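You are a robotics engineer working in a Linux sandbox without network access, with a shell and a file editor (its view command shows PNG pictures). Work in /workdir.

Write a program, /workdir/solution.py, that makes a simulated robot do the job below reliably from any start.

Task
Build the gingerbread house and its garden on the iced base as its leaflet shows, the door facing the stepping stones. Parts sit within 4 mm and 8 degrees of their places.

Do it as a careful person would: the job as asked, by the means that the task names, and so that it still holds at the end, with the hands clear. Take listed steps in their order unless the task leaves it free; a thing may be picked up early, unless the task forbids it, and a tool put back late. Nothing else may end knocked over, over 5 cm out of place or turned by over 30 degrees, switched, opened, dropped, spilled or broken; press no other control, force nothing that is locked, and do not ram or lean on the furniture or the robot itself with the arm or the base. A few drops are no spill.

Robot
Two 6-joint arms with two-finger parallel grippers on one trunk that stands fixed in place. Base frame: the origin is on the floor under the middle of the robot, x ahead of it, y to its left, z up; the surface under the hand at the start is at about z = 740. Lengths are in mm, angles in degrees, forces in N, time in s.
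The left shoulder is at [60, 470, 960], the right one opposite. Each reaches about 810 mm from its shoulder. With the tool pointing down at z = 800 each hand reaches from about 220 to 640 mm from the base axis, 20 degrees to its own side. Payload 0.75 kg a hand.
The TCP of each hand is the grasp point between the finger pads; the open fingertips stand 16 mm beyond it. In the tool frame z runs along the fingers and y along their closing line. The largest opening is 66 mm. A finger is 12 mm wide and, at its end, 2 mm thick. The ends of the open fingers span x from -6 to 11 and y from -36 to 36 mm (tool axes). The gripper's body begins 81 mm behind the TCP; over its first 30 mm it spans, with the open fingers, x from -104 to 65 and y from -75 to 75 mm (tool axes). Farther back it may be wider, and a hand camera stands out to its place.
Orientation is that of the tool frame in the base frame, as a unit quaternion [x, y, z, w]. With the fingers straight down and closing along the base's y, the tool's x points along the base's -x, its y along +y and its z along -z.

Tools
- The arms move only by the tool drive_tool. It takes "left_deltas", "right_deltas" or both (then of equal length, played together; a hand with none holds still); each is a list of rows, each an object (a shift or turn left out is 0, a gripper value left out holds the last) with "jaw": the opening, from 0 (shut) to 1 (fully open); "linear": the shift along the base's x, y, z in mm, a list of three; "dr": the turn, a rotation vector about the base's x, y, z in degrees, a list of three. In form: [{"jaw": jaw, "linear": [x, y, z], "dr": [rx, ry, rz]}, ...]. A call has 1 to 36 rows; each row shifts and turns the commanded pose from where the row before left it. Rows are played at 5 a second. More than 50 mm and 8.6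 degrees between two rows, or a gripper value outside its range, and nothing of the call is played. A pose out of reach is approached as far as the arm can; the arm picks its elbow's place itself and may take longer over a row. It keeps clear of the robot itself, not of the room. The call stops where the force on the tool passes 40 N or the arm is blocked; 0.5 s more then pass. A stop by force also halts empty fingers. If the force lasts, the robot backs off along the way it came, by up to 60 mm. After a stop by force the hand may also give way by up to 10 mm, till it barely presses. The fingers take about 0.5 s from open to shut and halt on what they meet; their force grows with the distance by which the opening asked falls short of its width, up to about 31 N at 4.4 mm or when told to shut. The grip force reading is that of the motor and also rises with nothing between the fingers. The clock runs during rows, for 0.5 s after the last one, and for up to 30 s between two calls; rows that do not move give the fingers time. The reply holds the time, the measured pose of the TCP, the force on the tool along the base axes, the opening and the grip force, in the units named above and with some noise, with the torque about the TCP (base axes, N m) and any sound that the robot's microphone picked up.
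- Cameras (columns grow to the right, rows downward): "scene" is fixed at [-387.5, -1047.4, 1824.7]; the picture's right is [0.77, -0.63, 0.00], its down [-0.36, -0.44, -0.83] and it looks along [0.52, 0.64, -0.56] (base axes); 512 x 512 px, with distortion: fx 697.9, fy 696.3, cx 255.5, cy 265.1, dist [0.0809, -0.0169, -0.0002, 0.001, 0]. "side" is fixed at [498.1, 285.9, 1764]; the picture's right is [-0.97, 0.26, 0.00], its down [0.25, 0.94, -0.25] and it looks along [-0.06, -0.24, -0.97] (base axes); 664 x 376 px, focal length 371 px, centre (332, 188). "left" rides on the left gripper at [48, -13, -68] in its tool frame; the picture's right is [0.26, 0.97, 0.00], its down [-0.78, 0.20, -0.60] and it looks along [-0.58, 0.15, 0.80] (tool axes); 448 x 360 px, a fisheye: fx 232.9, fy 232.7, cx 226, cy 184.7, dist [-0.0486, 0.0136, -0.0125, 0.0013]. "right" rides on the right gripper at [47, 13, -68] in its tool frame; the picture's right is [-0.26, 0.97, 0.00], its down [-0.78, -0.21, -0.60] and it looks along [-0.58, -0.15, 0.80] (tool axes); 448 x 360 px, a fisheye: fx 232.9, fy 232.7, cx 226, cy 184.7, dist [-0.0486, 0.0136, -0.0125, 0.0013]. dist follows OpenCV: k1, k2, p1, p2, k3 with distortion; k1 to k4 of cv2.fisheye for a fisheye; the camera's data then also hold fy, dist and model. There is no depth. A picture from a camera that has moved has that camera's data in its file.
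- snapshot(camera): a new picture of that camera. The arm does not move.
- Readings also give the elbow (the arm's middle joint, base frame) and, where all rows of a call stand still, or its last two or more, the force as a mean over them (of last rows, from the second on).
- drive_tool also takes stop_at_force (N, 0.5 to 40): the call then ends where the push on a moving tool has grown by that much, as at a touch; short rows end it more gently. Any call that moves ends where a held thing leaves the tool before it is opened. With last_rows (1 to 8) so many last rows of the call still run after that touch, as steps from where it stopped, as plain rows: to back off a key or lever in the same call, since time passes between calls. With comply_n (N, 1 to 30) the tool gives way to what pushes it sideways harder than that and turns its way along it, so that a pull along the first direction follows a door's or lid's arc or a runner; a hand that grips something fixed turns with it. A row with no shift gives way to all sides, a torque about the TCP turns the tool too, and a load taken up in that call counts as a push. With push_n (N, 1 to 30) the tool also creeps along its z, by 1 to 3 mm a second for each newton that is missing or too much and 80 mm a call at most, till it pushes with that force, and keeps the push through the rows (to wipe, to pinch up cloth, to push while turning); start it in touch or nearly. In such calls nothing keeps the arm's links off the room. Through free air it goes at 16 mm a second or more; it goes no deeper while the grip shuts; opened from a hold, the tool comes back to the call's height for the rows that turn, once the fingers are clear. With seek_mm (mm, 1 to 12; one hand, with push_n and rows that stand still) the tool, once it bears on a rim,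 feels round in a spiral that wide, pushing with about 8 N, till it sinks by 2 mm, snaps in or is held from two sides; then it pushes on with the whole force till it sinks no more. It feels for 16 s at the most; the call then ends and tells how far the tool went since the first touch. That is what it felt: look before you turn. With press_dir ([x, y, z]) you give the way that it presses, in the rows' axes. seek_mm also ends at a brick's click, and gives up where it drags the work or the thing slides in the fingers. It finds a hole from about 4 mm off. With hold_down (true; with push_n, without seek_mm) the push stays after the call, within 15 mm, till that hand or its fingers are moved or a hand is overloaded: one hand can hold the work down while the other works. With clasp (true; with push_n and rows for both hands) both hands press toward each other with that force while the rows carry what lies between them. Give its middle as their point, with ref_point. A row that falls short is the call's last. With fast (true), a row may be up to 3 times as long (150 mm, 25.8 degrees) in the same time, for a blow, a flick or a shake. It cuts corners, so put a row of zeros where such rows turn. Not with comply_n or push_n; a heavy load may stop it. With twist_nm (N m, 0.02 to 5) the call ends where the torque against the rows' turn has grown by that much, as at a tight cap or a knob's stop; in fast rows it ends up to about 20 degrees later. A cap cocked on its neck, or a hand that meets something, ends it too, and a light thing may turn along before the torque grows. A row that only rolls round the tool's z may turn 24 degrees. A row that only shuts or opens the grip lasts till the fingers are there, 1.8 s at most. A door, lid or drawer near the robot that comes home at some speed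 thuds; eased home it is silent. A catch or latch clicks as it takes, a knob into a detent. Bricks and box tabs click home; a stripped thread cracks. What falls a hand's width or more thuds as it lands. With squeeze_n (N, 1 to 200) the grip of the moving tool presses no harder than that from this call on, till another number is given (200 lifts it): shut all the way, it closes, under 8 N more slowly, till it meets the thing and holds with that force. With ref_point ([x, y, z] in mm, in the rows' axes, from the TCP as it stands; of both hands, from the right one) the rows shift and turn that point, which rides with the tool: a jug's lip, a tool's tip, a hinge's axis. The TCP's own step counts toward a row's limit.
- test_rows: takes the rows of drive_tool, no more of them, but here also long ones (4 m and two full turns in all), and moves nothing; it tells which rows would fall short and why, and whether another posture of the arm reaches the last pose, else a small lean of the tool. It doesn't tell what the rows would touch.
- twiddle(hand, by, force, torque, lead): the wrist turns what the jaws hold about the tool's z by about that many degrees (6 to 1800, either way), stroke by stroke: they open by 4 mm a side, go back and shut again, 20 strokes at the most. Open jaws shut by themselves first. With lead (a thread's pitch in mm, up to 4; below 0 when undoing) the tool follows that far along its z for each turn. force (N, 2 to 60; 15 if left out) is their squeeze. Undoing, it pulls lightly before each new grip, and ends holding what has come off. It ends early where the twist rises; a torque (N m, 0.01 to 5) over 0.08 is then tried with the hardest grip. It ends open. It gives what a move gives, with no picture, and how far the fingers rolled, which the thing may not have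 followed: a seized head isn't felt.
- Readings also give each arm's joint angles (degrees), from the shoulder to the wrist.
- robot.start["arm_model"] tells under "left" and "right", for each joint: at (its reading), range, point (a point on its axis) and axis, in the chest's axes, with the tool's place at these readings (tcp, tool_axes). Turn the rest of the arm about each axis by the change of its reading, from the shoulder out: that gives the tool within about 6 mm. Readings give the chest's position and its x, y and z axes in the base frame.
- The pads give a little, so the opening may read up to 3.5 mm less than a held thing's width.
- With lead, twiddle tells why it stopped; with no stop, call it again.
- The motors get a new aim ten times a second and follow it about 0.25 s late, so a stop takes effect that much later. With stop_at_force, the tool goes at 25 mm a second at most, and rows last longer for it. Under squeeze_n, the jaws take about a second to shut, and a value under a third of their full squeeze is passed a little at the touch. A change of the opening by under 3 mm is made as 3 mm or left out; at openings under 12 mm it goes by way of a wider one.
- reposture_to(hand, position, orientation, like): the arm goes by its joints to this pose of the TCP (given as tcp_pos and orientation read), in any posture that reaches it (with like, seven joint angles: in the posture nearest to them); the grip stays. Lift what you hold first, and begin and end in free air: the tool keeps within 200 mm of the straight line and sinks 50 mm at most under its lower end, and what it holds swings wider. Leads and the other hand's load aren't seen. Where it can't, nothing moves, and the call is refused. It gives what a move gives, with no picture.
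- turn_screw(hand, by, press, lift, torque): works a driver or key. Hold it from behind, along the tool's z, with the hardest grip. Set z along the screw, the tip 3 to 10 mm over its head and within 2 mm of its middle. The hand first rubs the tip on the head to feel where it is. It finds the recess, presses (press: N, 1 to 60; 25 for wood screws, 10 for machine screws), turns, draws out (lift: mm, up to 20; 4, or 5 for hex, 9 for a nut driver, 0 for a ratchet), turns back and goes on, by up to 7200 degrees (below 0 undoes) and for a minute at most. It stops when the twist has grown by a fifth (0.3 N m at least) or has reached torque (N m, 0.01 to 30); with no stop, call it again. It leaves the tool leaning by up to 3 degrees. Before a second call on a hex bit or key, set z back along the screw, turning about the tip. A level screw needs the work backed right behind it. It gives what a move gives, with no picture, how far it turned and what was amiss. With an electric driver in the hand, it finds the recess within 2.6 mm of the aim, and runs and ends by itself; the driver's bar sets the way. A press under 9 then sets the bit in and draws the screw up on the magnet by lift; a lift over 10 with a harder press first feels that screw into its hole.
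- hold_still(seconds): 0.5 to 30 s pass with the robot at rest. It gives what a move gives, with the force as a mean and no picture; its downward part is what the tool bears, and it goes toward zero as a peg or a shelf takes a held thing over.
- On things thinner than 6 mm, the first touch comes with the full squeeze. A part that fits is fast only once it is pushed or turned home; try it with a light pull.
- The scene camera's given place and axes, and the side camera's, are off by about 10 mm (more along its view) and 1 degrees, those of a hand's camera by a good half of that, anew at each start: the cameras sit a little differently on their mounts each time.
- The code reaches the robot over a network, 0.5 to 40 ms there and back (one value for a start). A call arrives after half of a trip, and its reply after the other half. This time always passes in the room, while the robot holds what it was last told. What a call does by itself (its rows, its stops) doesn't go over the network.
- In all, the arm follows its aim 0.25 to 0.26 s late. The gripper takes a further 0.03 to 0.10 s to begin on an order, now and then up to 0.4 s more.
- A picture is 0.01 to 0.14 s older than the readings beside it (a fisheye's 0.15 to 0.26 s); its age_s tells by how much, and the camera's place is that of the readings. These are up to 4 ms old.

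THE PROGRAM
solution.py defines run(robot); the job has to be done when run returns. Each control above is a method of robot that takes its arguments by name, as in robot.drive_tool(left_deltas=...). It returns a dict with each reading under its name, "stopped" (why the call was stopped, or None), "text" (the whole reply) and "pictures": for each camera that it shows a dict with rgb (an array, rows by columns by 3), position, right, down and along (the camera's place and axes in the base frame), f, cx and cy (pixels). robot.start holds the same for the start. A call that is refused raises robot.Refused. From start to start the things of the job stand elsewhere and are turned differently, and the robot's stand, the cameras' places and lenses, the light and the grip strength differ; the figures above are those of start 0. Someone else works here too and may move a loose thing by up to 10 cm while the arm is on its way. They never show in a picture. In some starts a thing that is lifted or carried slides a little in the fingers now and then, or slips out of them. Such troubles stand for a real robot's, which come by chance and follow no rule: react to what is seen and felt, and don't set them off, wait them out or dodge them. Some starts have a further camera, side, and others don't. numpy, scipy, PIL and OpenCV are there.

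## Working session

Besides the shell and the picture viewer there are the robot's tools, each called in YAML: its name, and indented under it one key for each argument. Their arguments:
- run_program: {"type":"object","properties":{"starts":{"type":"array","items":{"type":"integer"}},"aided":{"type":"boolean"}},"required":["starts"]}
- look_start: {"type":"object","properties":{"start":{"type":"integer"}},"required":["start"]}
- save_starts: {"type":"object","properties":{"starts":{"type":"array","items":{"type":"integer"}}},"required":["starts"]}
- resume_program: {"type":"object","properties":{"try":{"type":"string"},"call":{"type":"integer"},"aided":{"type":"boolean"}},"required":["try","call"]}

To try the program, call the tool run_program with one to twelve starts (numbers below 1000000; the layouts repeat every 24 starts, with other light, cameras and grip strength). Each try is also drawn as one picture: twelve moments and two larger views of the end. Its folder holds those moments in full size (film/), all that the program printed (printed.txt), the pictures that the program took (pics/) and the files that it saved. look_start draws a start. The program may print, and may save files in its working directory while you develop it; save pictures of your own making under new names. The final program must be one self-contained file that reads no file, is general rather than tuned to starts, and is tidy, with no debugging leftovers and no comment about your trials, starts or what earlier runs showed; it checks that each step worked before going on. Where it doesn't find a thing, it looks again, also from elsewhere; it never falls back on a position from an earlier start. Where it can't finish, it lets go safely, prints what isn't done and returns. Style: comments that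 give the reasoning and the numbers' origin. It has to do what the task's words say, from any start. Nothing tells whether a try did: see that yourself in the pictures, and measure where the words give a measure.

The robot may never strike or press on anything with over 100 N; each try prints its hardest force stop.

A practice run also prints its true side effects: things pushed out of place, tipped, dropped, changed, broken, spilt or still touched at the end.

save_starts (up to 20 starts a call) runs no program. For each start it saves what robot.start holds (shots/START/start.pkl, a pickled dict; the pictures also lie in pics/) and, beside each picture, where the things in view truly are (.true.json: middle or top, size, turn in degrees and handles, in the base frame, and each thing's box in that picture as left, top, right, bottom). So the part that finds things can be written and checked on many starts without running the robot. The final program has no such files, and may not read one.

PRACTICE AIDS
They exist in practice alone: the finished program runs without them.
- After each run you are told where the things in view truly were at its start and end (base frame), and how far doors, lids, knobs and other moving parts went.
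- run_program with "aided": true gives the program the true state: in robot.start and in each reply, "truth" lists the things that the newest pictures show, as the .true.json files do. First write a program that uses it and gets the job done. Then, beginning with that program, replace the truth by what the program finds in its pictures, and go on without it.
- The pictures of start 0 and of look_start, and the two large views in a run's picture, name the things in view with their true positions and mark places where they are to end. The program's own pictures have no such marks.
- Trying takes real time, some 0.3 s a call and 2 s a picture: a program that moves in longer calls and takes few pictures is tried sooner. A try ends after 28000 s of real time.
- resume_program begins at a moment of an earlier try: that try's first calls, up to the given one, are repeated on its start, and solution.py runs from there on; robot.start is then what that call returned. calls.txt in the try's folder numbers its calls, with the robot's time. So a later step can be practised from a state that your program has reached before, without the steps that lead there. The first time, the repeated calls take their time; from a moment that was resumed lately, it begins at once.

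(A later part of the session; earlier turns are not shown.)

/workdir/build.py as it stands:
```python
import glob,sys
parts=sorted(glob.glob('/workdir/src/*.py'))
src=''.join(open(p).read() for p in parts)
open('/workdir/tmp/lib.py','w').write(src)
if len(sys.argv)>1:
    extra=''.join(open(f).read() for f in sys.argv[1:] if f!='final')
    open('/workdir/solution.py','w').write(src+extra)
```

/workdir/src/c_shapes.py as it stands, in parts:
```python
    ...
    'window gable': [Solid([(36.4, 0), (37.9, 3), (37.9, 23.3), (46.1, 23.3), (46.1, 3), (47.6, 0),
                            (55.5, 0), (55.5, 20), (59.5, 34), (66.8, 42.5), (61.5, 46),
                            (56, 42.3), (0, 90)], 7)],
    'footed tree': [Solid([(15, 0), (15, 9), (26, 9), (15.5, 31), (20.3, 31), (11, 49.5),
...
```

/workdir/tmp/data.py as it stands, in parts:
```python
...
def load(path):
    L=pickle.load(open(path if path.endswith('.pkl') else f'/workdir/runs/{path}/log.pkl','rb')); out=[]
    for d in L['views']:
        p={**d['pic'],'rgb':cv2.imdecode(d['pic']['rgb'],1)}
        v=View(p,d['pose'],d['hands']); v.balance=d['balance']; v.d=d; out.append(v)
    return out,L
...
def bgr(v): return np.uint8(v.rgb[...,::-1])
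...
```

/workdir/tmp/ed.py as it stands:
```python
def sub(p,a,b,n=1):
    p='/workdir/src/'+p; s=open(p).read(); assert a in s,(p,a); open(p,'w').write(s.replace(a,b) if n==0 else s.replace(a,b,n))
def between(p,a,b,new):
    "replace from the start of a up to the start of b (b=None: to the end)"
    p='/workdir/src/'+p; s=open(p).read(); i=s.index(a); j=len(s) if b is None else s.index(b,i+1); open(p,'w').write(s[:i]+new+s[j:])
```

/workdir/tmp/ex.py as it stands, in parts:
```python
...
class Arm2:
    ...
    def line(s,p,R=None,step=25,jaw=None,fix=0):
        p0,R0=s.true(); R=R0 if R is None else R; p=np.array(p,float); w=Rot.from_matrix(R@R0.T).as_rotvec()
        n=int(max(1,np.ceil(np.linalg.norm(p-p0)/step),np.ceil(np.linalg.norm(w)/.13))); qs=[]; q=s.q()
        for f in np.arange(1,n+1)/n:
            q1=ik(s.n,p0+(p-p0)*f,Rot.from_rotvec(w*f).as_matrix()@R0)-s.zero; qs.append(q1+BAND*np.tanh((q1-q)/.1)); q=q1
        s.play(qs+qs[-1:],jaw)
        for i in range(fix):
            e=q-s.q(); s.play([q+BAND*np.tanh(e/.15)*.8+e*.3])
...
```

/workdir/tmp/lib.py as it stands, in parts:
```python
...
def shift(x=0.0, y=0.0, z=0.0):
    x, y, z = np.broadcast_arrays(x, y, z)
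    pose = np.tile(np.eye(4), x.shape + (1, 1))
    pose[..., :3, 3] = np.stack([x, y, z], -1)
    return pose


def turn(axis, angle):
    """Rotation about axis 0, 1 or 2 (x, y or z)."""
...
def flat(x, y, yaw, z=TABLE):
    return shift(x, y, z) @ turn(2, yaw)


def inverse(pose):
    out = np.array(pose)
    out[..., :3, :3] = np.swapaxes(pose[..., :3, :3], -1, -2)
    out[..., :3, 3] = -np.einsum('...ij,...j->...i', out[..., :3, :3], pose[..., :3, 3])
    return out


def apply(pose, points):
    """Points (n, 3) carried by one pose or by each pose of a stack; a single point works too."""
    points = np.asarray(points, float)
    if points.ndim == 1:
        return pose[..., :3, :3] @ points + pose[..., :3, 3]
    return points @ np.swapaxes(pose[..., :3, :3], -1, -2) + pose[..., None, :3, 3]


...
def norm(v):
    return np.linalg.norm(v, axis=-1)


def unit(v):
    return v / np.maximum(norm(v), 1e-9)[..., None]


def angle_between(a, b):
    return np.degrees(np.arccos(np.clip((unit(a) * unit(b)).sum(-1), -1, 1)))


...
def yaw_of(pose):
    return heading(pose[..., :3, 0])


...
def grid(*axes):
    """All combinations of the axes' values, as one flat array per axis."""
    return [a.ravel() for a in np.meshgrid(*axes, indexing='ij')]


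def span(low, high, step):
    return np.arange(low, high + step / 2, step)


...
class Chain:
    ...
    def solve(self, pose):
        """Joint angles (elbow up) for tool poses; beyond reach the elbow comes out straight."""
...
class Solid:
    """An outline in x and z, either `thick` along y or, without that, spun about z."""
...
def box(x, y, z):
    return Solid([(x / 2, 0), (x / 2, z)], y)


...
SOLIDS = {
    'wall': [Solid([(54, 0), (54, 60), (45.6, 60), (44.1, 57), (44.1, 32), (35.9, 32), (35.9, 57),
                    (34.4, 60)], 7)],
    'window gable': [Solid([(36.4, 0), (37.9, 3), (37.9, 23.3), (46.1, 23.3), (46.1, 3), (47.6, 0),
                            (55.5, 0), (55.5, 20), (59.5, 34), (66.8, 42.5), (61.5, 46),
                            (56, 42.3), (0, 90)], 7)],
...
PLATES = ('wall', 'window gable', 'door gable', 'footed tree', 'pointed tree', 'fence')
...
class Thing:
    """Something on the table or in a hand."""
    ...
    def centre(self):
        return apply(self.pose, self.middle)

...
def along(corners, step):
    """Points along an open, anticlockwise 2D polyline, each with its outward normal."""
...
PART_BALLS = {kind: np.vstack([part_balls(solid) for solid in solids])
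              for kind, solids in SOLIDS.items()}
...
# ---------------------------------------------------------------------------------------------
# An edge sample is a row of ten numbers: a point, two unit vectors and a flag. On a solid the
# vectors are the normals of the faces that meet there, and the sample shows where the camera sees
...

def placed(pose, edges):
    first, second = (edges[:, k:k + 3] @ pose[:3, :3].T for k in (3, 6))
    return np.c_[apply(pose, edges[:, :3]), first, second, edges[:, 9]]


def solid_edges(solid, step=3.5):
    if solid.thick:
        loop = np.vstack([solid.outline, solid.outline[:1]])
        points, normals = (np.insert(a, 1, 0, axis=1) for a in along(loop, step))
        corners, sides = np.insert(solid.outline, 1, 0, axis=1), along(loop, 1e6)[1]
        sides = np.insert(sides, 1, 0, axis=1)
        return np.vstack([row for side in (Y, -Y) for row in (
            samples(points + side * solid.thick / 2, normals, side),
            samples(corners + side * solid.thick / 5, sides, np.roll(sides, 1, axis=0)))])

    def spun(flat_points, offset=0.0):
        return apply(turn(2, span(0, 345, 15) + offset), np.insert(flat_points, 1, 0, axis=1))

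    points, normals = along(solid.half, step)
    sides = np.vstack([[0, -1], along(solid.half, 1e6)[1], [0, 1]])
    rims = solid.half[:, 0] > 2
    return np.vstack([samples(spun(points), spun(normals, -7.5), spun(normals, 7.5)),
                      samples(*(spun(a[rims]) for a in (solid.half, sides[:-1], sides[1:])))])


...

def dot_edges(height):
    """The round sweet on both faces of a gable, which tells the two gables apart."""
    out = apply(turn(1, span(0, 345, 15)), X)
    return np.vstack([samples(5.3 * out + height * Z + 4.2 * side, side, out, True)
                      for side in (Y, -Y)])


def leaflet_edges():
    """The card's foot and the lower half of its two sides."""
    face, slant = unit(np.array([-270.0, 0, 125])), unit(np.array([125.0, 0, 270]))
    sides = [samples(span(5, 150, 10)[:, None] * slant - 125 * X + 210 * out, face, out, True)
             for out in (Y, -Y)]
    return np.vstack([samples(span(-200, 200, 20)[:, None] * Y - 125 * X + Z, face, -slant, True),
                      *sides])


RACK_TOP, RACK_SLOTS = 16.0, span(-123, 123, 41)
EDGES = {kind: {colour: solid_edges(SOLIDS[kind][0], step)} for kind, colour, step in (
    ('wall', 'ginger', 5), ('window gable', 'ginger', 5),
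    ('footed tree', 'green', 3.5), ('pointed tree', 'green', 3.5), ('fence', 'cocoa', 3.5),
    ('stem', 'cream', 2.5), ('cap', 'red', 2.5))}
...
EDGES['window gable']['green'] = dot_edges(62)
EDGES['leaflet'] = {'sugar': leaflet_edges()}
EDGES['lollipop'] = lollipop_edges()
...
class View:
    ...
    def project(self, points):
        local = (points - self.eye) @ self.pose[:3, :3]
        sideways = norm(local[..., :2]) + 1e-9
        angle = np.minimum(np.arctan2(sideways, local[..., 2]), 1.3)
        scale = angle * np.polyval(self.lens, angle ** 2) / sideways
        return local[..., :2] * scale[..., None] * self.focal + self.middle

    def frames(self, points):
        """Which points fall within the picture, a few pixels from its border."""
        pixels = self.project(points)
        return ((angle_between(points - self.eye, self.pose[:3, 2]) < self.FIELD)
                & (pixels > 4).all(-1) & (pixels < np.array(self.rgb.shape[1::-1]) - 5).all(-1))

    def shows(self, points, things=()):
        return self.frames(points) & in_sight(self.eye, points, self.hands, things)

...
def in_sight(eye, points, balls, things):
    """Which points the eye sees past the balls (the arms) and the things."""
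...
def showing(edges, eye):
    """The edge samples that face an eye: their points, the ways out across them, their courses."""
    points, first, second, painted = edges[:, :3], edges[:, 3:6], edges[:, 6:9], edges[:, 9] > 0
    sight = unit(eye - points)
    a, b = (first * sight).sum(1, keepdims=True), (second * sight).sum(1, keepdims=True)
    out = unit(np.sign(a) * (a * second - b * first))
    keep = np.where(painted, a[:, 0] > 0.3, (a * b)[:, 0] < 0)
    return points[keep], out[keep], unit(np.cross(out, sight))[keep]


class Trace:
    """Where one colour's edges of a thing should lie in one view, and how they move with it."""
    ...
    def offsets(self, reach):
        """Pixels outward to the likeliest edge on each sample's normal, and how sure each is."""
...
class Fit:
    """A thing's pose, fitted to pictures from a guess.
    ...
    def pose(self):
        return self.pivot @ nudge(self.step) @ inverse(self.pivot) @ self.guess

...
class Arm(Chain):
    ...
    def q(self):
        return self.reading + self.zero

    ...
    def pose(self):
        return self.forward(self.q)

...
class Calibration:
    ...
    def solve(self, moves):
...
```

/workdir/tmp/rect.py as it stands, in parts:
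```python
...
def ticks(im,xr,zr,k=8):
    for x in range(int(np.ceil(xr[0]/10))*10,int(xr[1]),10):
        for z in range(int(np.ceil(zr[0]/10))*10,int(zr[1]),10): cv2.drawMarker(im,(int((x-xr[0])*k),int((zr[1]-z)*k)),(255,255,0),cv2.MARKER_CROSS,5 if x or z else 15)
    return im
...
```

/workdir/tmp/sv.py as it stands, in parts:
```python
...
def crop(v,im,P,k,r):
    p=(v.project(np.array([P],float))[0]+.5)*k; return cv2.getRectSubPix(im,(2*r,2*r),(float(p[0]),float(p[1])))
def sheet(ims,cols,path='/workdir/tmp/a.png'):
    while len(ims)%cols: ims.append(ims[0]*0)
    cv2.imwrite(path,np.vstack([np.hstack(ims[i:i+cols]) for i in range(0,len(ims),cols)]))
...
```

View /workdir/tmp/a.png

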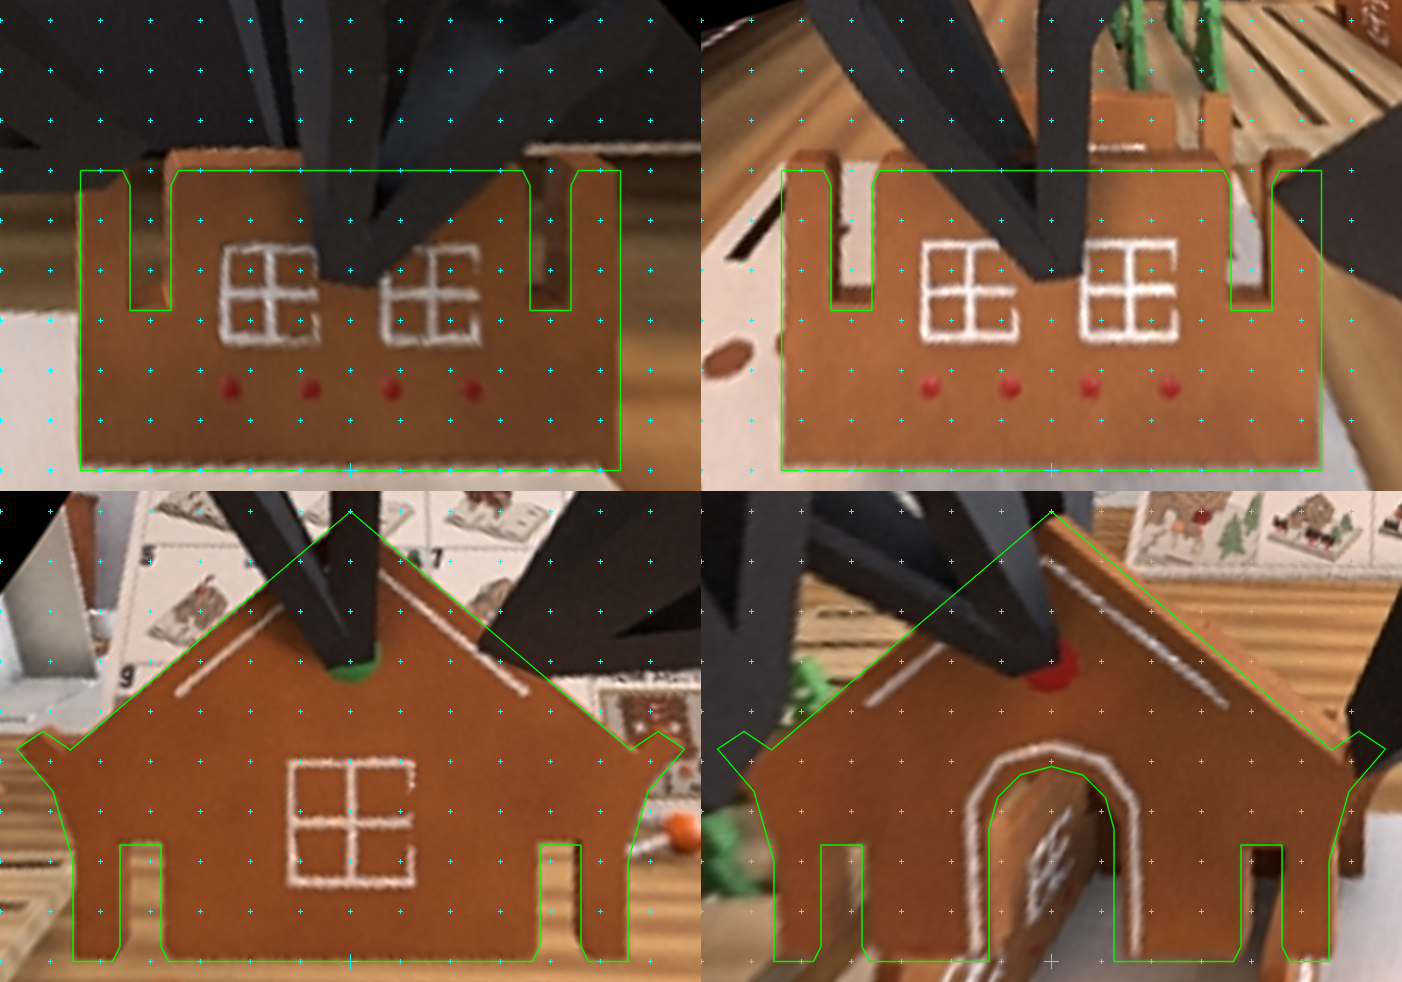

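```bash
cd /workdir/tmp; cat > p1.py <<'EOF'
from ed import *
between('d_edges.py','# An edge sample is a row','def placed(','''# An edge sample is a row of ten numbers: a point, two unit vectors and a bevel. On a solid the
# vectors are the normals of the faces that meet there, and the sample shows where the camera sees
# just one of them. With PAINTED for its bevel it lies on a face: the vectors are that face's
# normal and the way out of the coloured patch.
PAINTED = -1.0


def samples(points, first, second, bevel=0.0):
    points, first, second = (a.reshape(-1, 3) for a in np.broadcast_arrays(points, first, second))
    return np.c_[points, first, second, np.full(len(points), bevel)]


''')
sub('d_edges.py',', True)',', PAINTED)',0)
sub('d_edges.py','def solid_edges(solid, step=3.5):','def solid_edges(solid, step=3.5, bevel=0.0):')
sub('d_edges.py','normals, side),','normals, side, bevel),')
between('d_edges.py','def dot_edges(','def leaflet_edges','''def on_both_faces(points, out, relief):
    points, out = (np.insert(a, 1, 0, axis=1) for a in (points, out))
    return np.vstack([samples(points + relief * side, side, out, PAINTED) for side in (Y, -Y)])


def dot_edges(height=62.0, radius=5.3, relief=4.2):
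    """The round sweet on a gable, whose colour tells the two gables apart."""
    out = apply(turn(2, span(0, 345, 15)), X)[:, :2]
    return on_both_faces(radius * out + [0, height], out, relief)


def icing_edges(lines, half=0.9, relief=4.0):
    """Lines of icing, 1.8 mm wide, on a wall or gable; each stands for its mirror image too."""
    points, out = (np.vstack(a) for a in zip(*(along(np.array(line, float), 7) for line in lines)))
    points, out = (np.vstack([a, (a * [-1, 1])[points[:, 0] > 0]]) for a in (points, out))
    return np.vstack([on_both_faces(points + half * side * out, side * out, relief)
                      for side in (1, -1)])


def window(x, z, half):
    """The bars of a window, each in two halves; those left of the part's middle are left out."""
    rows = [[(x + k * half, z + j * half) for k in (-1, 0, 1) if x + k * half >= 0]
            for j in (-1, 0, 1)]
    return rows + list(zip(*rows))


''')
between('d_edges.py',"EDGES = {kind","EDGES['leaflet']",'''EDGES = {kind: {colour: solid_edges(SOLIDS[kind][0], step, 0.7)} for kind, colour, step in (
    ('wall', 'ginger', 5), ('window gable', 'ginger', 5),
    ('footed tree', 'green', 3.5), ('pointed tree', 'green', 3.5), ('fence', 'cocoa', 3.5),
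    ('stem', 'cream', 2.5), ('cap', 'red', 2.5))}
EAVES = [(35, 53.5), (0, 82.5)]
EDGES['door gable'] = {
    'ginger': np.array([edge for edge in EDGES['window gable']['ginger'] if norm(edge[:3]) > 14]),
    'red': dot_edges(),
    'sugar': icing_edges([EAVES, [(15.5, 3), (15.5, 28), (13.4, 36), (7.8, 42), (0, 44.5)]])}
EDGES['window gable'].update(green=dot_edges(), sugar=icing_edges([EAVES] + window(0, 27.5, 12)))
EDGES['wall']['sugar'] = icing_edges(window(16, 35.5, 9))
''')
between('e_vision.py','    points, first, second, painted =','    return points[keep]','''    points, first, second, bevel = np.split(edges, (3, 6, 9), axis=1)
    sight = unit(eye - points)
    a, b = (first * sight).sum(1, keepdims=True), (second * sight).sum(1, keepdims=True)
    out = unit(np.sign(a) * (a * second - b * first))
    keep = np.where(bevel == PAINTED, a > 0.3, a * b < 0)[:, 0]
    cut = np.minimum(*((normal * out).sum(1, keepdims=True) for normal in (first, second)))
    points = points - np.maximum(bevel, 0) * cut * out
''')
EOF
python3 p1.py; cd ..; python3 build.py; cd tmp; cat > tune.py <<'EOF'
"linear least squares for shape parameters over many fits"
from sv import *
import lib as S
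def rows_for(kind,pose,views,others,build,P,pivot):
    base=build(P); pert={k:build({**P,k:P[k]+.02}) for k in P}; R=[]
    for v in views:
        for c in base:
            eye=apply(inverse(pose),v.eye); th=Thing(kind,pose); S.EDGES[kind]=base
            tr=Trace(v,c,th,pivot,others)
            if len(tr.pixels)<2: continue
            allp=apply(pose,showing(base[c],eye)[0]); idx=np.array([norm(allp-p).argmin() for p in tr.points])
            off,sure=tr.offsets(1.5); J=[]
            for k in P:
                e=pert[k][c]; q=apply(pose,showing(e,eye)[0])
                J.append(((v.project(q[idx])-tr.pixels)*tr.out).sum(1)/.02 if len(q)==len(allp) else 0*off)
            J=np.clip(np.array(J).T,-20,20)
            R.append((off,sure,(tr.motion*tr.out).sum(-1).T,J,np.full(len(off),c!='sugar')))
    return [np.concatenate(a) for a in zip(*R)] if R else None
def tune(kind,cases,build,P,prior=1.0,rounds=4,minm=.6,spread=[3,3,3,4,4,4],sd=None):
    "cases: (pose, views, others)"
    cases=[list(c) for c in cases]; P=dict(P); P0=dict(P); n=len(P)
    for r in range(rounds):
        S.EDGES[kind]=build(P); A=np.zeros((n+1,n+1)); b=np.zeros(n+1); ms=[]
        for c in cases:
            piv=shift(*Thing(kind,c[0]).centre)
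            f=Fit(kind,c[0],c[1],np.array(spread)*(1 if r==0 else .4),c[2],piv); c[0]=f.pose; ms.append(f.match)
            if f.match<minm or f.count<25: continue
            off,sure,Jp,Js,px=rows_for(kind,f.pose,c[1],c[2],build,P,piv); Js=np.c_[Js,px]
            w=sure/(1+(off/.7)**2)/.6**2
            Hpp=Jp.T@(Jp*w[:,None])+np.diag(np.array(spread,float)**-2); Hps=Jp.T@(Js*w[:,None]); X_=np.linalg.solve(Hpp,Hps)
            A+=Js.T@(Js*w[:,None])-Hps.T@X_; b+=Js.T@(w*off)-X_.T@(Jp.T@(w*off))
        pr=np.array([(sd or {}).get(k,prior) for k in P]+[1.0])**-2
        d=np.linalg.solve(A+np.diag(pr),b-pr*np.r_[[P[k]-P0[k] for k in P],0]); e=np.sqrt(np.diag(np.linalg.inv(A+np.diag(pr))))
        for k,x in zip(P,d): P[k]+=x*1.3 if r<rounds-1 else x
    print(kind,len(cases),'match %.2f'%np.mean(ms),'used',sum(m>=minm for m in ms),'pxbias %.2f'%d[-1],' '.join('%s=%.2f(%.2f)'%(k,P[k],x) for k,x in zip(P,e)),flush=True)
    S.EDGES[kind]=build(P); return P,cases
def cases_of(kind,runs,maxd=230,n=40):
    out=[]
    for run in runs:
        V,L=load(run)
        for i,v in enumerate(V):
            T=[Thing(a,p) for a,p,_,_ in v.d['things']]
            for t,x in zip(T,v.d['things']):
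                if t.kind==kind and norm(t.centre-v.eye)<maxd and v.frames(t.centre[None])[0] and (kind not in PLATES or abs(unit(v.eye-t.centre)@t.pose[:3,1])>.35):
                    O=[o for o in T if o is not t]
                    if in_sight(v.eye,apply(t.pose,PART_BALLS[kind][:,:3]),v.hands,O).mean()>.55: out.append((t.pose,[v],O))
    np.random.default_rng(0).shuffle(out); return out[:n]
EOF
cat > t1.py <<'EOF'
from tune import *
runs=['022_start17','022_start20','022_start13','022_start14']
def wall(P):
    s=Solid([(P['L'],0),(P['L'],P['H']),(45.6,P['H']),(P['n2'],57),(P['n2'],P['nz']),(P['n1'],P['nz']),(P['n1'],57),(34.4,P['H'])],7)
    return {'ginger':solid_edges(s,5.1,P['bev']),'sugar':icing_edges(window(P['wx'],P['wz'],P['wh']),P['half'],P['rel'])}
tune('wall',cases_of('wall',runs),wall,dict(L=54,H=60,n1=35.9,n2=44.1,nz=32,bev=.7,wx=16,wz=35.5,wh=9,half=.9,rel=4),sd=dict(L=.01,H=.01))
def gab(door):
  def f(P):
    s=Solid([(36.4,0),(37.9,3),(37.9,P['nz']),(46.1,P['nz']),(46.1,3),(47.6,0),(P['sx'],0),(P['sx'],20),(P['a'],34),(P['b'],P['c']),(P['d'],P['e']),(56,P['g']),(0,P['H'])],7)
    e=solid_edges(s,5.1,P['bev']); E=[(35,P['e0']),(0,P['e1'])]
    if door: return {'ginger':np.array([x for x in e if norm(x[:3])>14]),'red':dot_edges(P['dz'],P['dr'],P['dy']),'sugar':icing_edges([E,[(P['wh'],3),(P['wh'],28),(13.4,P['wz']+8.5),(7.8,P['wz']+14.5),(0,P['wz']+17)]])}
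    return {'ginger':e,'green':dot_edges(P['dz'],P['dr'],P['dy']),'sugar':icing_edges([E]+window(0,P['wz'],P['wh']))}
  return f
P=dict(nz=23.3,sx=55.5,a=59.5,b=66.8,c=42.5,d=61.5,e=46,g=42.3,H=90,bev=.7,e0=53.5,e1=82.5,dz=62,dr=5.3,dy=4.2,wz=27.5,wh=12)
tune('window gable',cases_of('window gable',runs),gab(0),P,sd=dict(H=.2))
tune('door gable',cases_of('door gable',runs),gab(1),{**P,'wh':15.5},sd=dict(H=.2))
EOF
time python3 t1.py
```

```text
wall 31 match 0.77 used 27 pxbias -0.16 L=54.00(0.01) H=60.00(0.01) n1=35.98(0.05) n2=44.25(0.02) nz=31.89(0.11) bev=0.55(0.08) wx=16.06(0.03) wz=35.05(0.09) wh=9.03(0.02) half=1.02(0.02) rel=3.39(0.09)
window gable 9 match 0.67 used 6 pxbias -0.00 nz=23.59(0.27) sx=55.63(0.17) a=59.63(0.32) b=66.78(0.30) c=41.75(0.38) d=63.01(0.54) e=45.99(0.38) g=43.01(0.27) H=90.00(0.17) bev=1.21(0.22) e0=53.91(0.20) e1=82.73(0.24) dz=61.64(0.25) dr=5.62(0.10) dy=3.50(0.18) wz=28.20(0.18) wh=11.82(0.07)
door gable 9 match 0.63 used 6 pxbias 0.09 nz=23.36(0.38) sx=54.91(0.18) a=59.15(0.35) b=66.13(0.28) c=42.34(0.41) d=62.66(0.68) e=45.22(0.55) g=42.28(0.32) H=90.01(0.18) bev=0.87(0.20) e0=53.80(0.22) e1=83.08(0.28) dz=62.06(0.29) dr=5.40(0.13) dy=3.82(0.20) wz=29.15(0.24) wh=16.13(0.09)
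real	0m18.023s
user	0m26.252s
sys	0m0.339s
```

```bash
cd /workdir/tmp; cat > p1.py <<'EOF'
from ed import *
sub('d_edges.py','height=62.0, radius=5.3, relief=4.2','height=62.0, radius=5.5, relief=3.7')
sub('d_edges.py','half=0.9, relief=4.0','half=1.0, relief=3.5'); sub('d_edges.py','1.8 mm wide, on','2 mm wide, on')
sub('d_edges.py','step, 0.7)','step, 0.6)'); sub('d_edges.py','(35, 53.5), (0, 82.5)','(35, 53.9), (0, 82.9)')
sub('d_edges.py','(15.5, 3), (15.5, 28), (13.4, 36), (7.8, 42), (0, 44.5)','(16, 3), (16, 28), (13.6, 37.4), (7.8, 43.5), (0, 46)')
sub('d_edges.py','window(0, 27.5, 12)','window(0, 28, 12)'); sub('d_edges.py','window(16, 35.5, 9)','window(16, 35, 9)')
sub('c_shapes.py','(59.5, 34), (66.8, 42.5), (61.5, 46),\n                            (56, 42.3)','(59.5, 34), (66.7, 42), (62.8, 45.8),\n                            (56, 42.6)')
EOF
python3 p1.py; cd ..; python3 build.py; cd tmp; cat > t2.py <<'EOF'
from tune import *
from rect import ticks
ims=[]
for run,i in (('022_start17',79),('022_start17',88),('022_start14',29)):
    V,L=load(run); v=V[i]; T=[Thing(a,p) for a,p,_,_ in v.d['things']]; t=min([t for t in T if t.kind=='roof'],key=lambda t:angle_between(t.centre-v.eye,v.pose[:3,2]))
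    f=Fit('roof',t.pose,[v],[3,3,1,1,1,3],[o for o in T if o is not t]); k=6
    xs,ys=span(-42,42,1/k),span(-66,66,1/k)[::-1]
    P=np.stack(np.broadcast_arrays(xs[None],ys[:,None],6.0),-1); px=v.project(apply(f.pose,P.reshape(-1,3))).reshape(*P.shape[:2],2)
    im=cv2.remap(bgr(v),*np.float32(px).transpose(2,0,1),cv2.INTER_CUBIC); ticks(im,(-42,42),(-66,66),k)
    for e in EDGES['roof']['sugar']: cv2.circle(im,(int((e[0]+42)*k),int((66-e[1])*k)),1,(0,255,0),-1)
    cv2.rectangle(im,(int(5.5*k),6*k),(int(78.5*k),126*k),(0,255,0)); ims.append(im); print(f.match,f.pose[2,3],apply(inverse(f.pose),v.eye))
sheet(ims,3)
EOF
python3 t2.py
```

```text
0.9234449760765551 739.1725981930534 [ -5.6   14.76 178.3 ]
0.9191176470588235 739.4295758359036 [-18.36  -5.69 177.63]
0.9310334510210028 739.3292091188841 [-12.97 -11.42 177.02]
```

View /workdir/tmp/a.png

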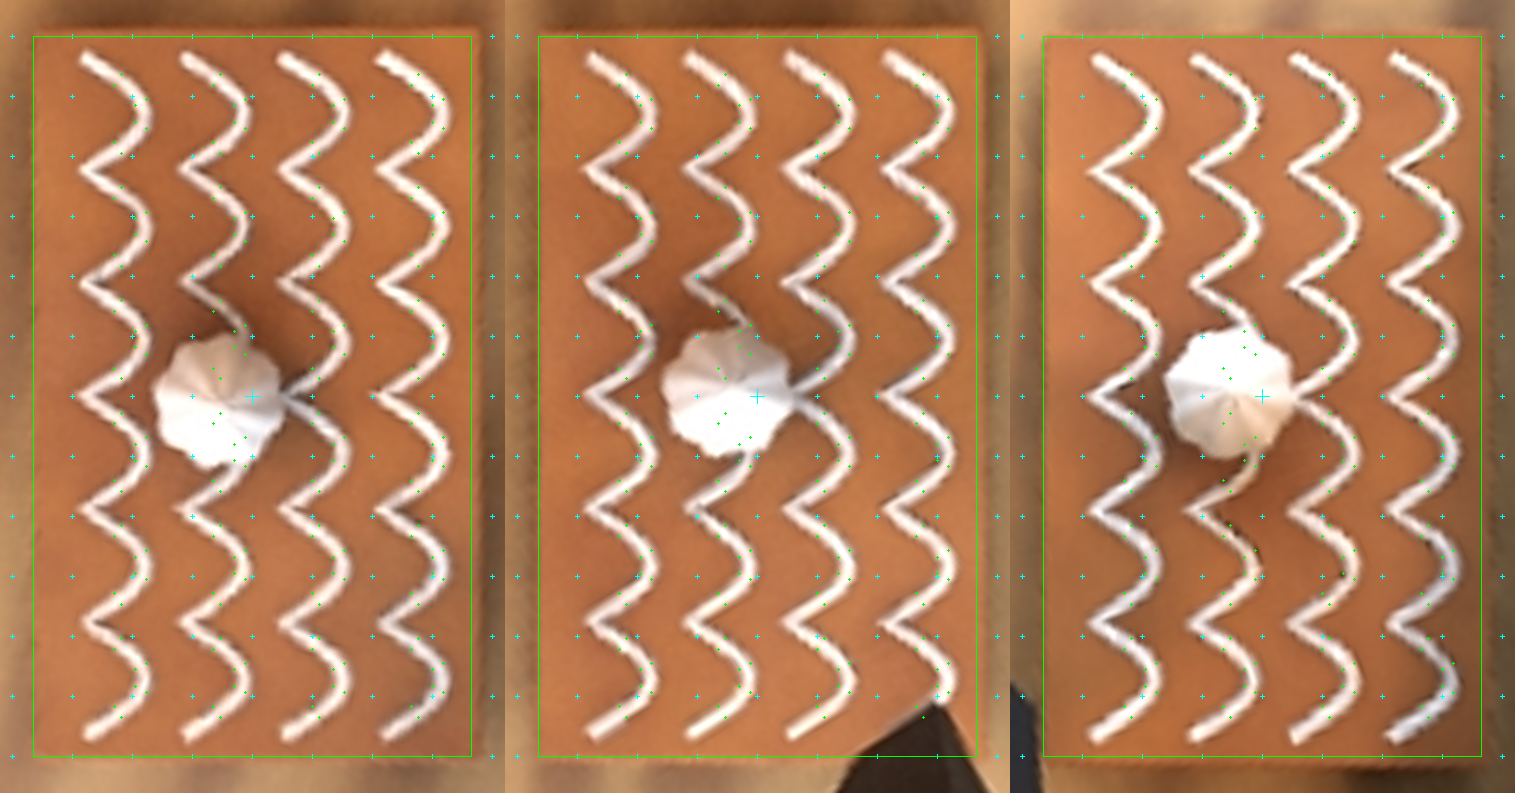

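```bash
cd /workdir/tmp; cat > t3.py <<'EOF'
from tune import *
import glob
runs=['022_start17','022_start20','022_start13','022_start14']+[f'021_start{k}' for k in range(12,24)]
def roof(P):
    row,arc,phase=grid(P['x0']+P['dx']*np.arange(4),P['dy']*span(-2.5,2.5,1),(-.35,-.12,.12,.35))
    pts=np.c_[row+P['amp']*np.cos(np.pi*phase),arc+P['dy']*phase,0*row+P['t']+P['rel']]
    out=unit(np.c_[0*row+18.5,10.3*np.pi*np.sin(np.pi*phase),0*row])
    far=norm(pts[:,:2]-[-5.5,0])>13; pts,out=pts[far],out[far]
    sc=np.vstack([samples(pts+P['half']*s*out,Z,s*out,PAINTED) for s in (1,-1)])
    knob=placed(shift(P['kx']),solid_edges(Solid([(P['r0'],8),(P['r1'],P['h1']),(P['r2'],25.3),(0,31)]),4.4))
    return {'ginger':solid_edges(box(P['w'],P['l'],P['t']),7.1,.6),'sugar':np.vstack([sc,knob[knob[:,2]>9]])}
S.SOLIDS['roof']=[box(73,120,7)]
cs=[]
for run in runs:
    V,L=load(run); T0=V[-1].d['things']; z=T0[0][1][2,3]
    first=[v for v in V if any(t[0]=='roof' for t in v.d['things'])]
    if not first: continue
    T=[Thing(a,p) for a,p,_,_ in [v for v in V if sum(t[0]=='roof' for t in v.d['things'])==2][0].d['things']]
    W=V[8:30]
    for t in T:
        if t.kind=='roof':
            vs=[v for v in W if norm(v.eye-t.centre)<300 and v.shows(t.centre[None])[0]]
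            if len(vs)>1: cs.append((flat(*t.pose[:2,3],yaw_of(t.pose),z),vs[:4],[o for o in T if o is not t]))
P=dict(w=73,l=120,t=7,x0=-28,dx=16.2,dy=18.5,amp=10.3,rel=.3,half=1.1,kx=-5.5,r0=9.3,r1=9.3,h1=20,r2=6.5)
tune('roof',cs[:16],roof,P,spread=[2,2,.5,.1,.1,2],sd=dict(w=.3,l=.3),minm=.5)
EOF
time python3 t3.py; python3 -c "
from sv import *
V,L=load('022_start17'); ims=[]
for i in (83,85,87):
    v=V[i]; t=[Thing(a,p) for a,p,s,h in v.d['things'] if a=='roof' and (s or h)][0]
    ims.append(crop(v,cv2.resize(bgr(v),None,fx=5,fy=5,interpolation=cv2.INTER_CUBIC),apply(t.pose,[-5,0,15]),5,230))
sheet(ims,3)"
```

```text
Traceback (most recent call last):
  File "/workdir/tmp/t3.py", line 15, in <module>
    V,L=load(run); T0=V[-1].d['things']; z=T0[0][1][2,3]
                                           ~~^^^
IndexError: list index out of range

real	0m1.752s
user	0m1.763s
sys	0m0.153s
```

View /workdir/tmp/a.png

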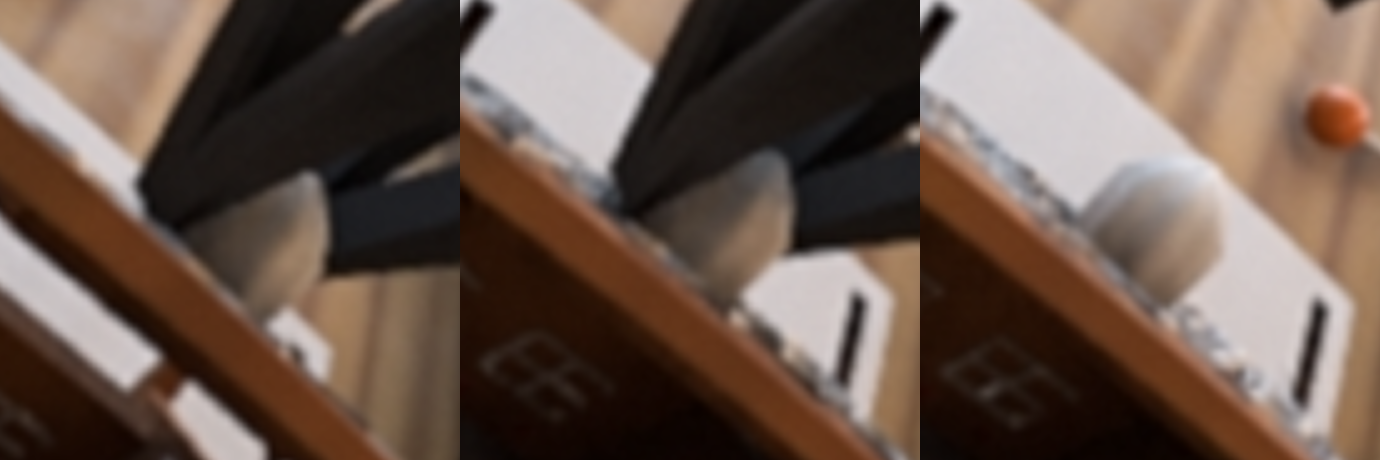

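```bash
cd /workdir/tmp; sed -i 's/for k in range(12,24)\]/for k in range(12,24) if k!=16]/' t3.py; time python3 t3.py
```

```text
roof 16 match 0.90 used 16 pxbias -0.19 w=72.83(0.20) l=120.05(0.21) t=8.16(0.26) x0=-27.81(0.09) dx=16.01(0.01) dy=18.33(0.01) amp=9.62(0.05) rel=0.67(0.23) half=1.37(0.01) kx=-5.97(0.08) r0=9.44(0.08) r1=9.64(0.04) h1=20.12(0.23) r2=6.59(0.06)
real	0m12.731s
user	0m18.915s
sys	0m0.579s
```

```bash
cd /workdir/tmp; python3 -c "
from sv import *
V,L=load('022_start17'); ims=[]
for i in (83,87):
    v=V[i]; t=[Thing(a,p) for a,p,s,h in v.d['things'] if a=='roof' and (s or h)][0]
    im=cv2.resize(np.uint8(255*(bgr(v)/255.)**.6),None,fx=3.4,fy=3.4,interpolation=cv2.INTER_CUBIC)
    ims.append(crop(v,im,apply(t.pose,[-5,0,0]),3.4,360))
sheet(ims,2)
print([t for t in V[87].d['truth'] if 'roof' in t['name'] or 'gable' in t['name']])"
```

```text
[{'name': 'door gable', 'centre': [348.0, 91.0, 803.0], 'size': [135.0, 7.0, 90.0], 'yaw': -92.0, 'tilt': 1, 'foot_top_z': [758.0, 849.0]}, {'name': 'window gable', 'centre': [429.0, 87.0, 803.0], 'size': [135.0, 7.0, 90.0], 'yaw': -91.0, 'tilt': 1, 'foot_top_z': [758.0, 849.0]}, {'name': 'roof panel', 'centre': [385.0, 52.0, 833.0], 'size': [73.0, 120.0, 31.0], 'yaw': -92.0, 'tilt': 40, 'foot_top_z': [797.0, 868.0]}, {'name': 'roof panel', 'centre': [658.0, -200.0, 755.0], 'size': [73.0, 120.0, 31.0], 'yaw': 0.0, 'tilt': 0, 'foot_top_z': [740.0, 771.0]}]
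```

View /workdir/tmp/a.png

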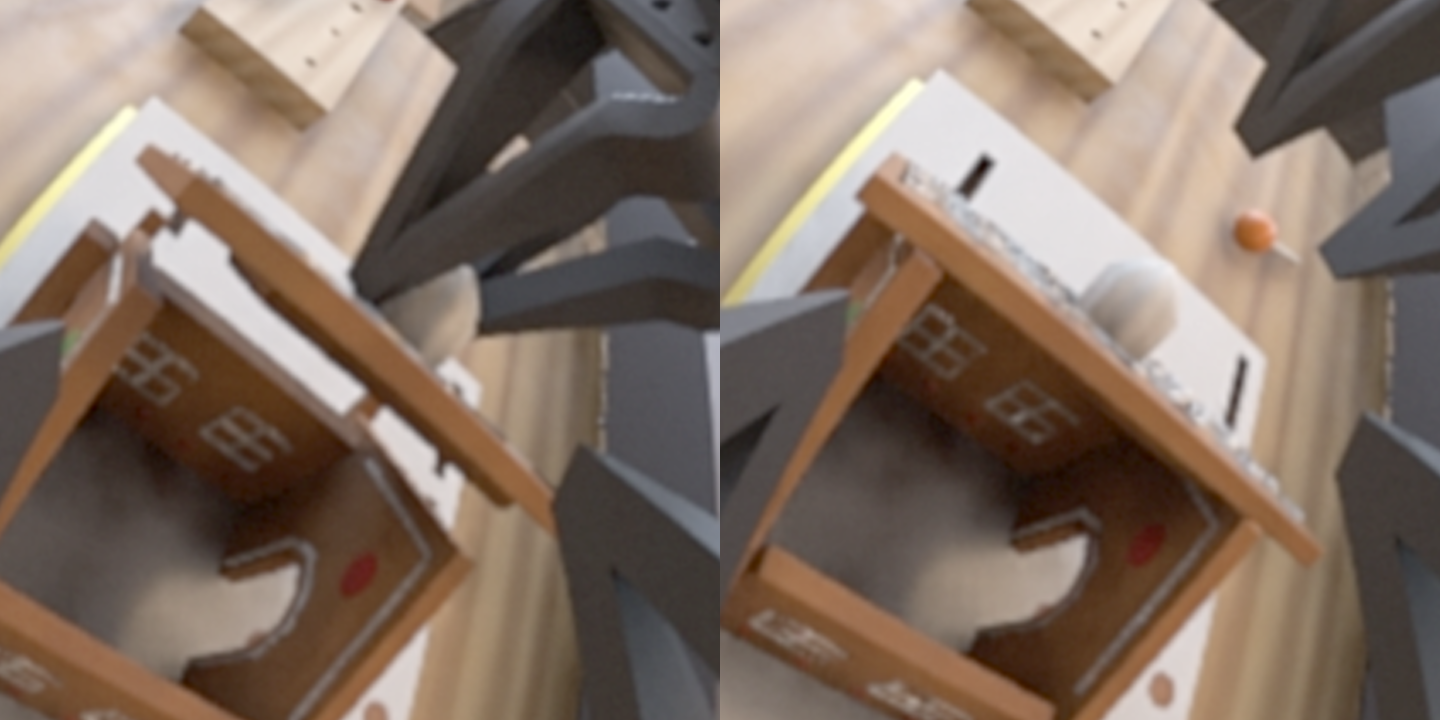

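```bash
cd /workdir/runs; grep -A14 'lower wall' 022_start17/note.txt | grep 'aim\|lower' | cut -c16-100 | head -40;  grep -A14 'lower [wd].* gable' 022_start17/note.txt | grep 'aim\|lower' | cut -c16-100; cd ../tmp; python3 g2.py 022_start17 42,43 44,45 53,54 | grep '0, 1'; python3 g2.py 022_start20 48,49 52,53 54,55| grep '0, 1'
```

```text
 lower wall left tilt 0 slack 35
     aim [-0. -0. 13.] at [ 2.4 -1.  13.6 -0.  -0.1  0.3]
     aim [-1.2  0.5  3.7] at [-1.2 -0.   6.9  0.1  0.2 -0. ]
     aim [-0.6  0.5 10.6] at [ 1.4 -0.2  7.2 -0.1 -0.4 -0.2]
     aim [-0.2  0.2  1.6] at [-1.   1.   5.6  0.2  0.2 -0.2]
     aim [ 0.2 -0.3  9.3] at [ 2.1 -0.5  6.2 -0.3 -0.4 -0.1]
     aim [0.1 0.4 0.3] at [-0.8  1.8  5.2  0.2  0.1 -0. ]
     aim [ 0.6 -0.9  8.9] at [ 0.9 -0.4  5.5 -0.2 -0.3 -0.1]
     aim [ 0.2 -1.6 -0.1] at [-1.4  1.2  4.8  0.1  0.2 -0.2]
     aim [ 1.2 -1.9  8.5] at [ 1.4 -0.4  5.7 -0.2 -0.3 -0.2]
     aim [ 2.1 -1.7 -0.5] at [ 0.5  0.5  4.5  0.1 -0.1 -0.1]
     aim [ 1.3 -2.1  8.2] at [ 1.9 -0.7  5.1 -0.3 -0.3 -0.3]
 lower wall left tilt 3 slack 34
     aim [-0.  0. 13.] at [ 0.8 -1.4  8.3 -0.4 -0.5 -0. ]
     aim [-0.  0.  4.] at [-0.3 -0.3  5.5  0.1 -0.  -0. ]
     aim [-0.  0. -2.] at [ 0.2 -0.2 -0.2  0.  -0.2 -0.2]
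 lower wall left tilt 10 slack 29
     aim [ 0. -0. 13.] at [-1.6  0.3 13.2 -0.3 -0.1 -0.2]
     aim [ 0.8 -0.   3.9] at [ 0.7 -2.   8.5 -0.4 -0.3 -0.2]
     aim [ 0.3  1.2 12.3] at [-1.5  1.3  8.3  0.4  0.2 -0.1]
     aim [-0.1  1.5  3.3] at [ 0.6  0.2  6.4 -0.  -0.2 -0. ]
     aim [-0.3  1.2 10.3] at [-1.   1.9  7.   0.5  0.2 -0.3]
     aim [-0.2  0.6  1.3] at [ 1.1  0.2  5.1 -0.1 -0.2 -0.2]
     aim [-0.9  0.9  9. ] at [-2.1  1.5  5.9  0.4  0.4 -0.1]
     aim [-0.5  1.5 -0. ] at [ 0.1  0.   3.9  0.  -0.1  0.1]
     aim [-0.8  1.2  7.7] at [-2.4  1.5  4.8  0.5  0.5  0.1]
     aim [-1.6  1.  -1.3] at [-0.4 -0.2  3.2 -0.   0.1 -0.1]
     aim [-0.9  1.2  7.1] at [-1.4  1.4  4.   0.4  0.3 -0.2]
 lower wall left tilt 10 slack 28
     aim [ 0.  0. 13.] at [0.1 2.4 7.6 0.2 0.2 0.1]
     aim [0. 0. 4.] at [ 0.8  0.6  4.8 -0.2 -0.1  0.1]
     aim [ 0.  0. -2.] at [ 0.9  0.4 -0.7 -0.2 -0.2  0. ]
 lower window gable left tilt 10 slack 35
     aim [ 0. -0. 55.] at [-1.3  1.  54.9  0.1 -0.2 -0.1]
     aim [ 0.5 -0.6 46.1] at [-0.7  0.3 48.   0.  -0.1 -0.1]
     aim [ 0.8 -0.7 36. ] at [ 0.5  0.5 37.2  0.2 -0.   0.4]
     aim [ 0.5 -1.1 26.9] at [-0.8 -2.  27.5 -0.2  0.2 -0.2]
     aim [ 1.   0.  18.2] at [ 0.4 -0.5 19.1  0.   0.1 -0.3]
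     aim [0.8 0.3 9.1] at [ 1.9  0.8 11.3  0.2 -0.2 -0. ]
     aim [-0.2 -0.2 -0.5] at [ 0.8 -0.5  1.4  0.  -0.1 -0. ]
 lower door gable left tilt 20 slack 43
     aim [ 0.  0. 55.] at [-0.8  0.2 56.2 -0.1 -0.2  0.1]
     aim [ 0.3 -0.1 45.4] at [-0.6  0.6 47.  -0.  -0.2  0.1]
     aim [ 0.4 -0.3 35.9] at [-1.3  0.2 37.2 -0.1 -0.   0.1]
     aim [ 1.1 -0.4 26.8] at [ 1.4  0.5 29.3  0.3 -0.2 -0.4]
     aim [ 0.2 -0.7 17.1] at [ 0.5 -0.  18.8  0.1 -0.1 -0.1]
     aim [-0.1 -0.8  8.2] at [-0.3 -0.8  9.1  0.  -0.  -0.2]
     aim [ 0.1 -0.4 -0.3] at [-0.2  0.1  1.5  0.   0.   0.1]
     aim [ 0.1 -0.4 -3.3] at [ 0.8  2.1  1.2  0.4 -0.2  0.3]
42,43 [0, 1] m0.83 n196 [ 0.3  0.2 -0.1 -1.   0.1 -0.5] doubt [0.1 0.1 0.1 0.1 0.2 0.1] in base [-78.   26.9  31.9]
44,45 [0, 1] m0.76 n198 [-0.1  0.4  0.4 -0.4  4.5 -0.4] doubt [0.1 0.1 0.1 0.1 0.2 0.1] in base [-80.6  19.2  26. ]
53,54 [0, 1] m0.79 n194 [-2.  -0.7 -1.2 -0.6  0.2 -0.6] doubt [0.1 0.  0.1 0.1 0.1 0.1] in base [ 5.4 26.1 31.9]
48,49 [0, 1] m0.68 n202 [ 0.3 -0.5 -1.6 -1.4  0.2 -0.4] doubt [0.1 0.1 0.1 0.2 0.1 0.1] in base [ 6.9 27.5 35.2]
52,53 [0, 1] m0.70 n201 [-0.1 -0.8  0.6 -1.5 -1.4 -0.5] doubt [0.1 0.1 0.1 0.2 0.1 0.1] in base [ 3.9 29.8 25.1]
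54,55 [0, 1] m0.65 n201 [-0.5 -0.8  2.4 -1.8 -0.4 -0.4] doubt [0.1 0.1 0.1 0.1 0.2 0.1] in base [-0.8 31.7 24. ]
```

```bash
cd /workdir/tmp; cat plot.py | head -30; cat > m1.py <<'EOF'
from data import *
rows=[]
for run in ('022_start17','022_start20','022_start13','022_start14'):
    L=pickle.load(open(f'/workdir/runs/{run}/log.pkl','rb'))
    for name,q0,goal,q1,trim,last,n in L['moves']:
        rows.append(np.r_[goal-q0,q1-goal-trim,n,last,name=='left',int(run[-2:])])
R=np.array(rows); print(len(R))
W=np.full((760,1380,3),255,np.uint8)
for j in range(6):
    ox,oy=230+460*(j%3),190+380*(j//3); cv2.line(W,(ox-220,oy),(ox+220,oy),(0,0,0)); cv2.line(W,(ox,oy-180),(ox,oy+180),(0,0,0))
    for k in (-1,-.5,.5,1): cv2.line(W,(ox-220,int(oy-k*120)),(ox+220,int(oy-k*120)),(210,210,210))
    for k in (-10,-3,-1,1,3,10): cv2.line(W,(int(ox+np.arcsinh(k*2)*45),oy-180),(int(ox+np.arcsinh(k*2)*45),oy+180),(210,210,210))
    for r in R:
        cv2.circle(W,(int(ox+np.arcsinh(r[j]*2)*45),int(oy-np.clip(r[6+j],-1.5,1.5)*120)),2,(0,0,255) if r[12]==1 else (255,0,0) if r[12]<9 else (0,150,0),-1)
cv2.imwrite('a.png',W)
EOF
python3 m1.py
```

```text
import numpy as np, cv2
def plot(series,w=480,h=260,title=''):
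    im=np.full((h,w,3),255,np.uint8); xs=np.concatenate([s[0] for s in series]); ys=np.concatenate([s[1] for s in series])
    x0,x1,y0,y1=xs.min(),xs.max()+1e-9,ys.min(),ys.max()+1e-9
    f=lambda x,y:np.int32(np.c_[40+(x-x0)/(x1-x0)*(w-50),h-20-(y-y0)/(y1-y0)*(h-40)])
    if y0<0<y1: cv2.polylines(im,[f(np.array([x0,x1]),np.zeros(2))],False,(200,200,200))
    for s,c in zip(series,[(200,0,0),(0,0,220),(0,150,0),(0,140,200),(150,0,150),(0,0,0)]*3):
        p=f(np.array(s[0]),np.array(s[1])); cv2.polylines(im,[p],False,c,1,cv2.LINE_AA)
        if len(p)<200:
            for q in p: cv2.circle(im,tuple(q),2,c,-1)
    T=lambda t,p:cv2.putText(im,t,p,0,.4,(0,0,0),1,cv2.LINE_AA)
    T('%.2f'%y1,(0,22));T('%.2f'%y0,(0,h-20));T('%.2f'%x0,(35,h-5));T('%.2f'%x1,(w-45,h-5));T(title,(80,12)); return im
def grid(ims,n,fn='a.png'):
    ims=list(ims)+[ims[0]*0]*(-len(ims)%n); cv2.imwrite(fn,np.vstack([np.hstack(ims[i:i+n]) for i in range(0,len(ims),n)]))
496
```

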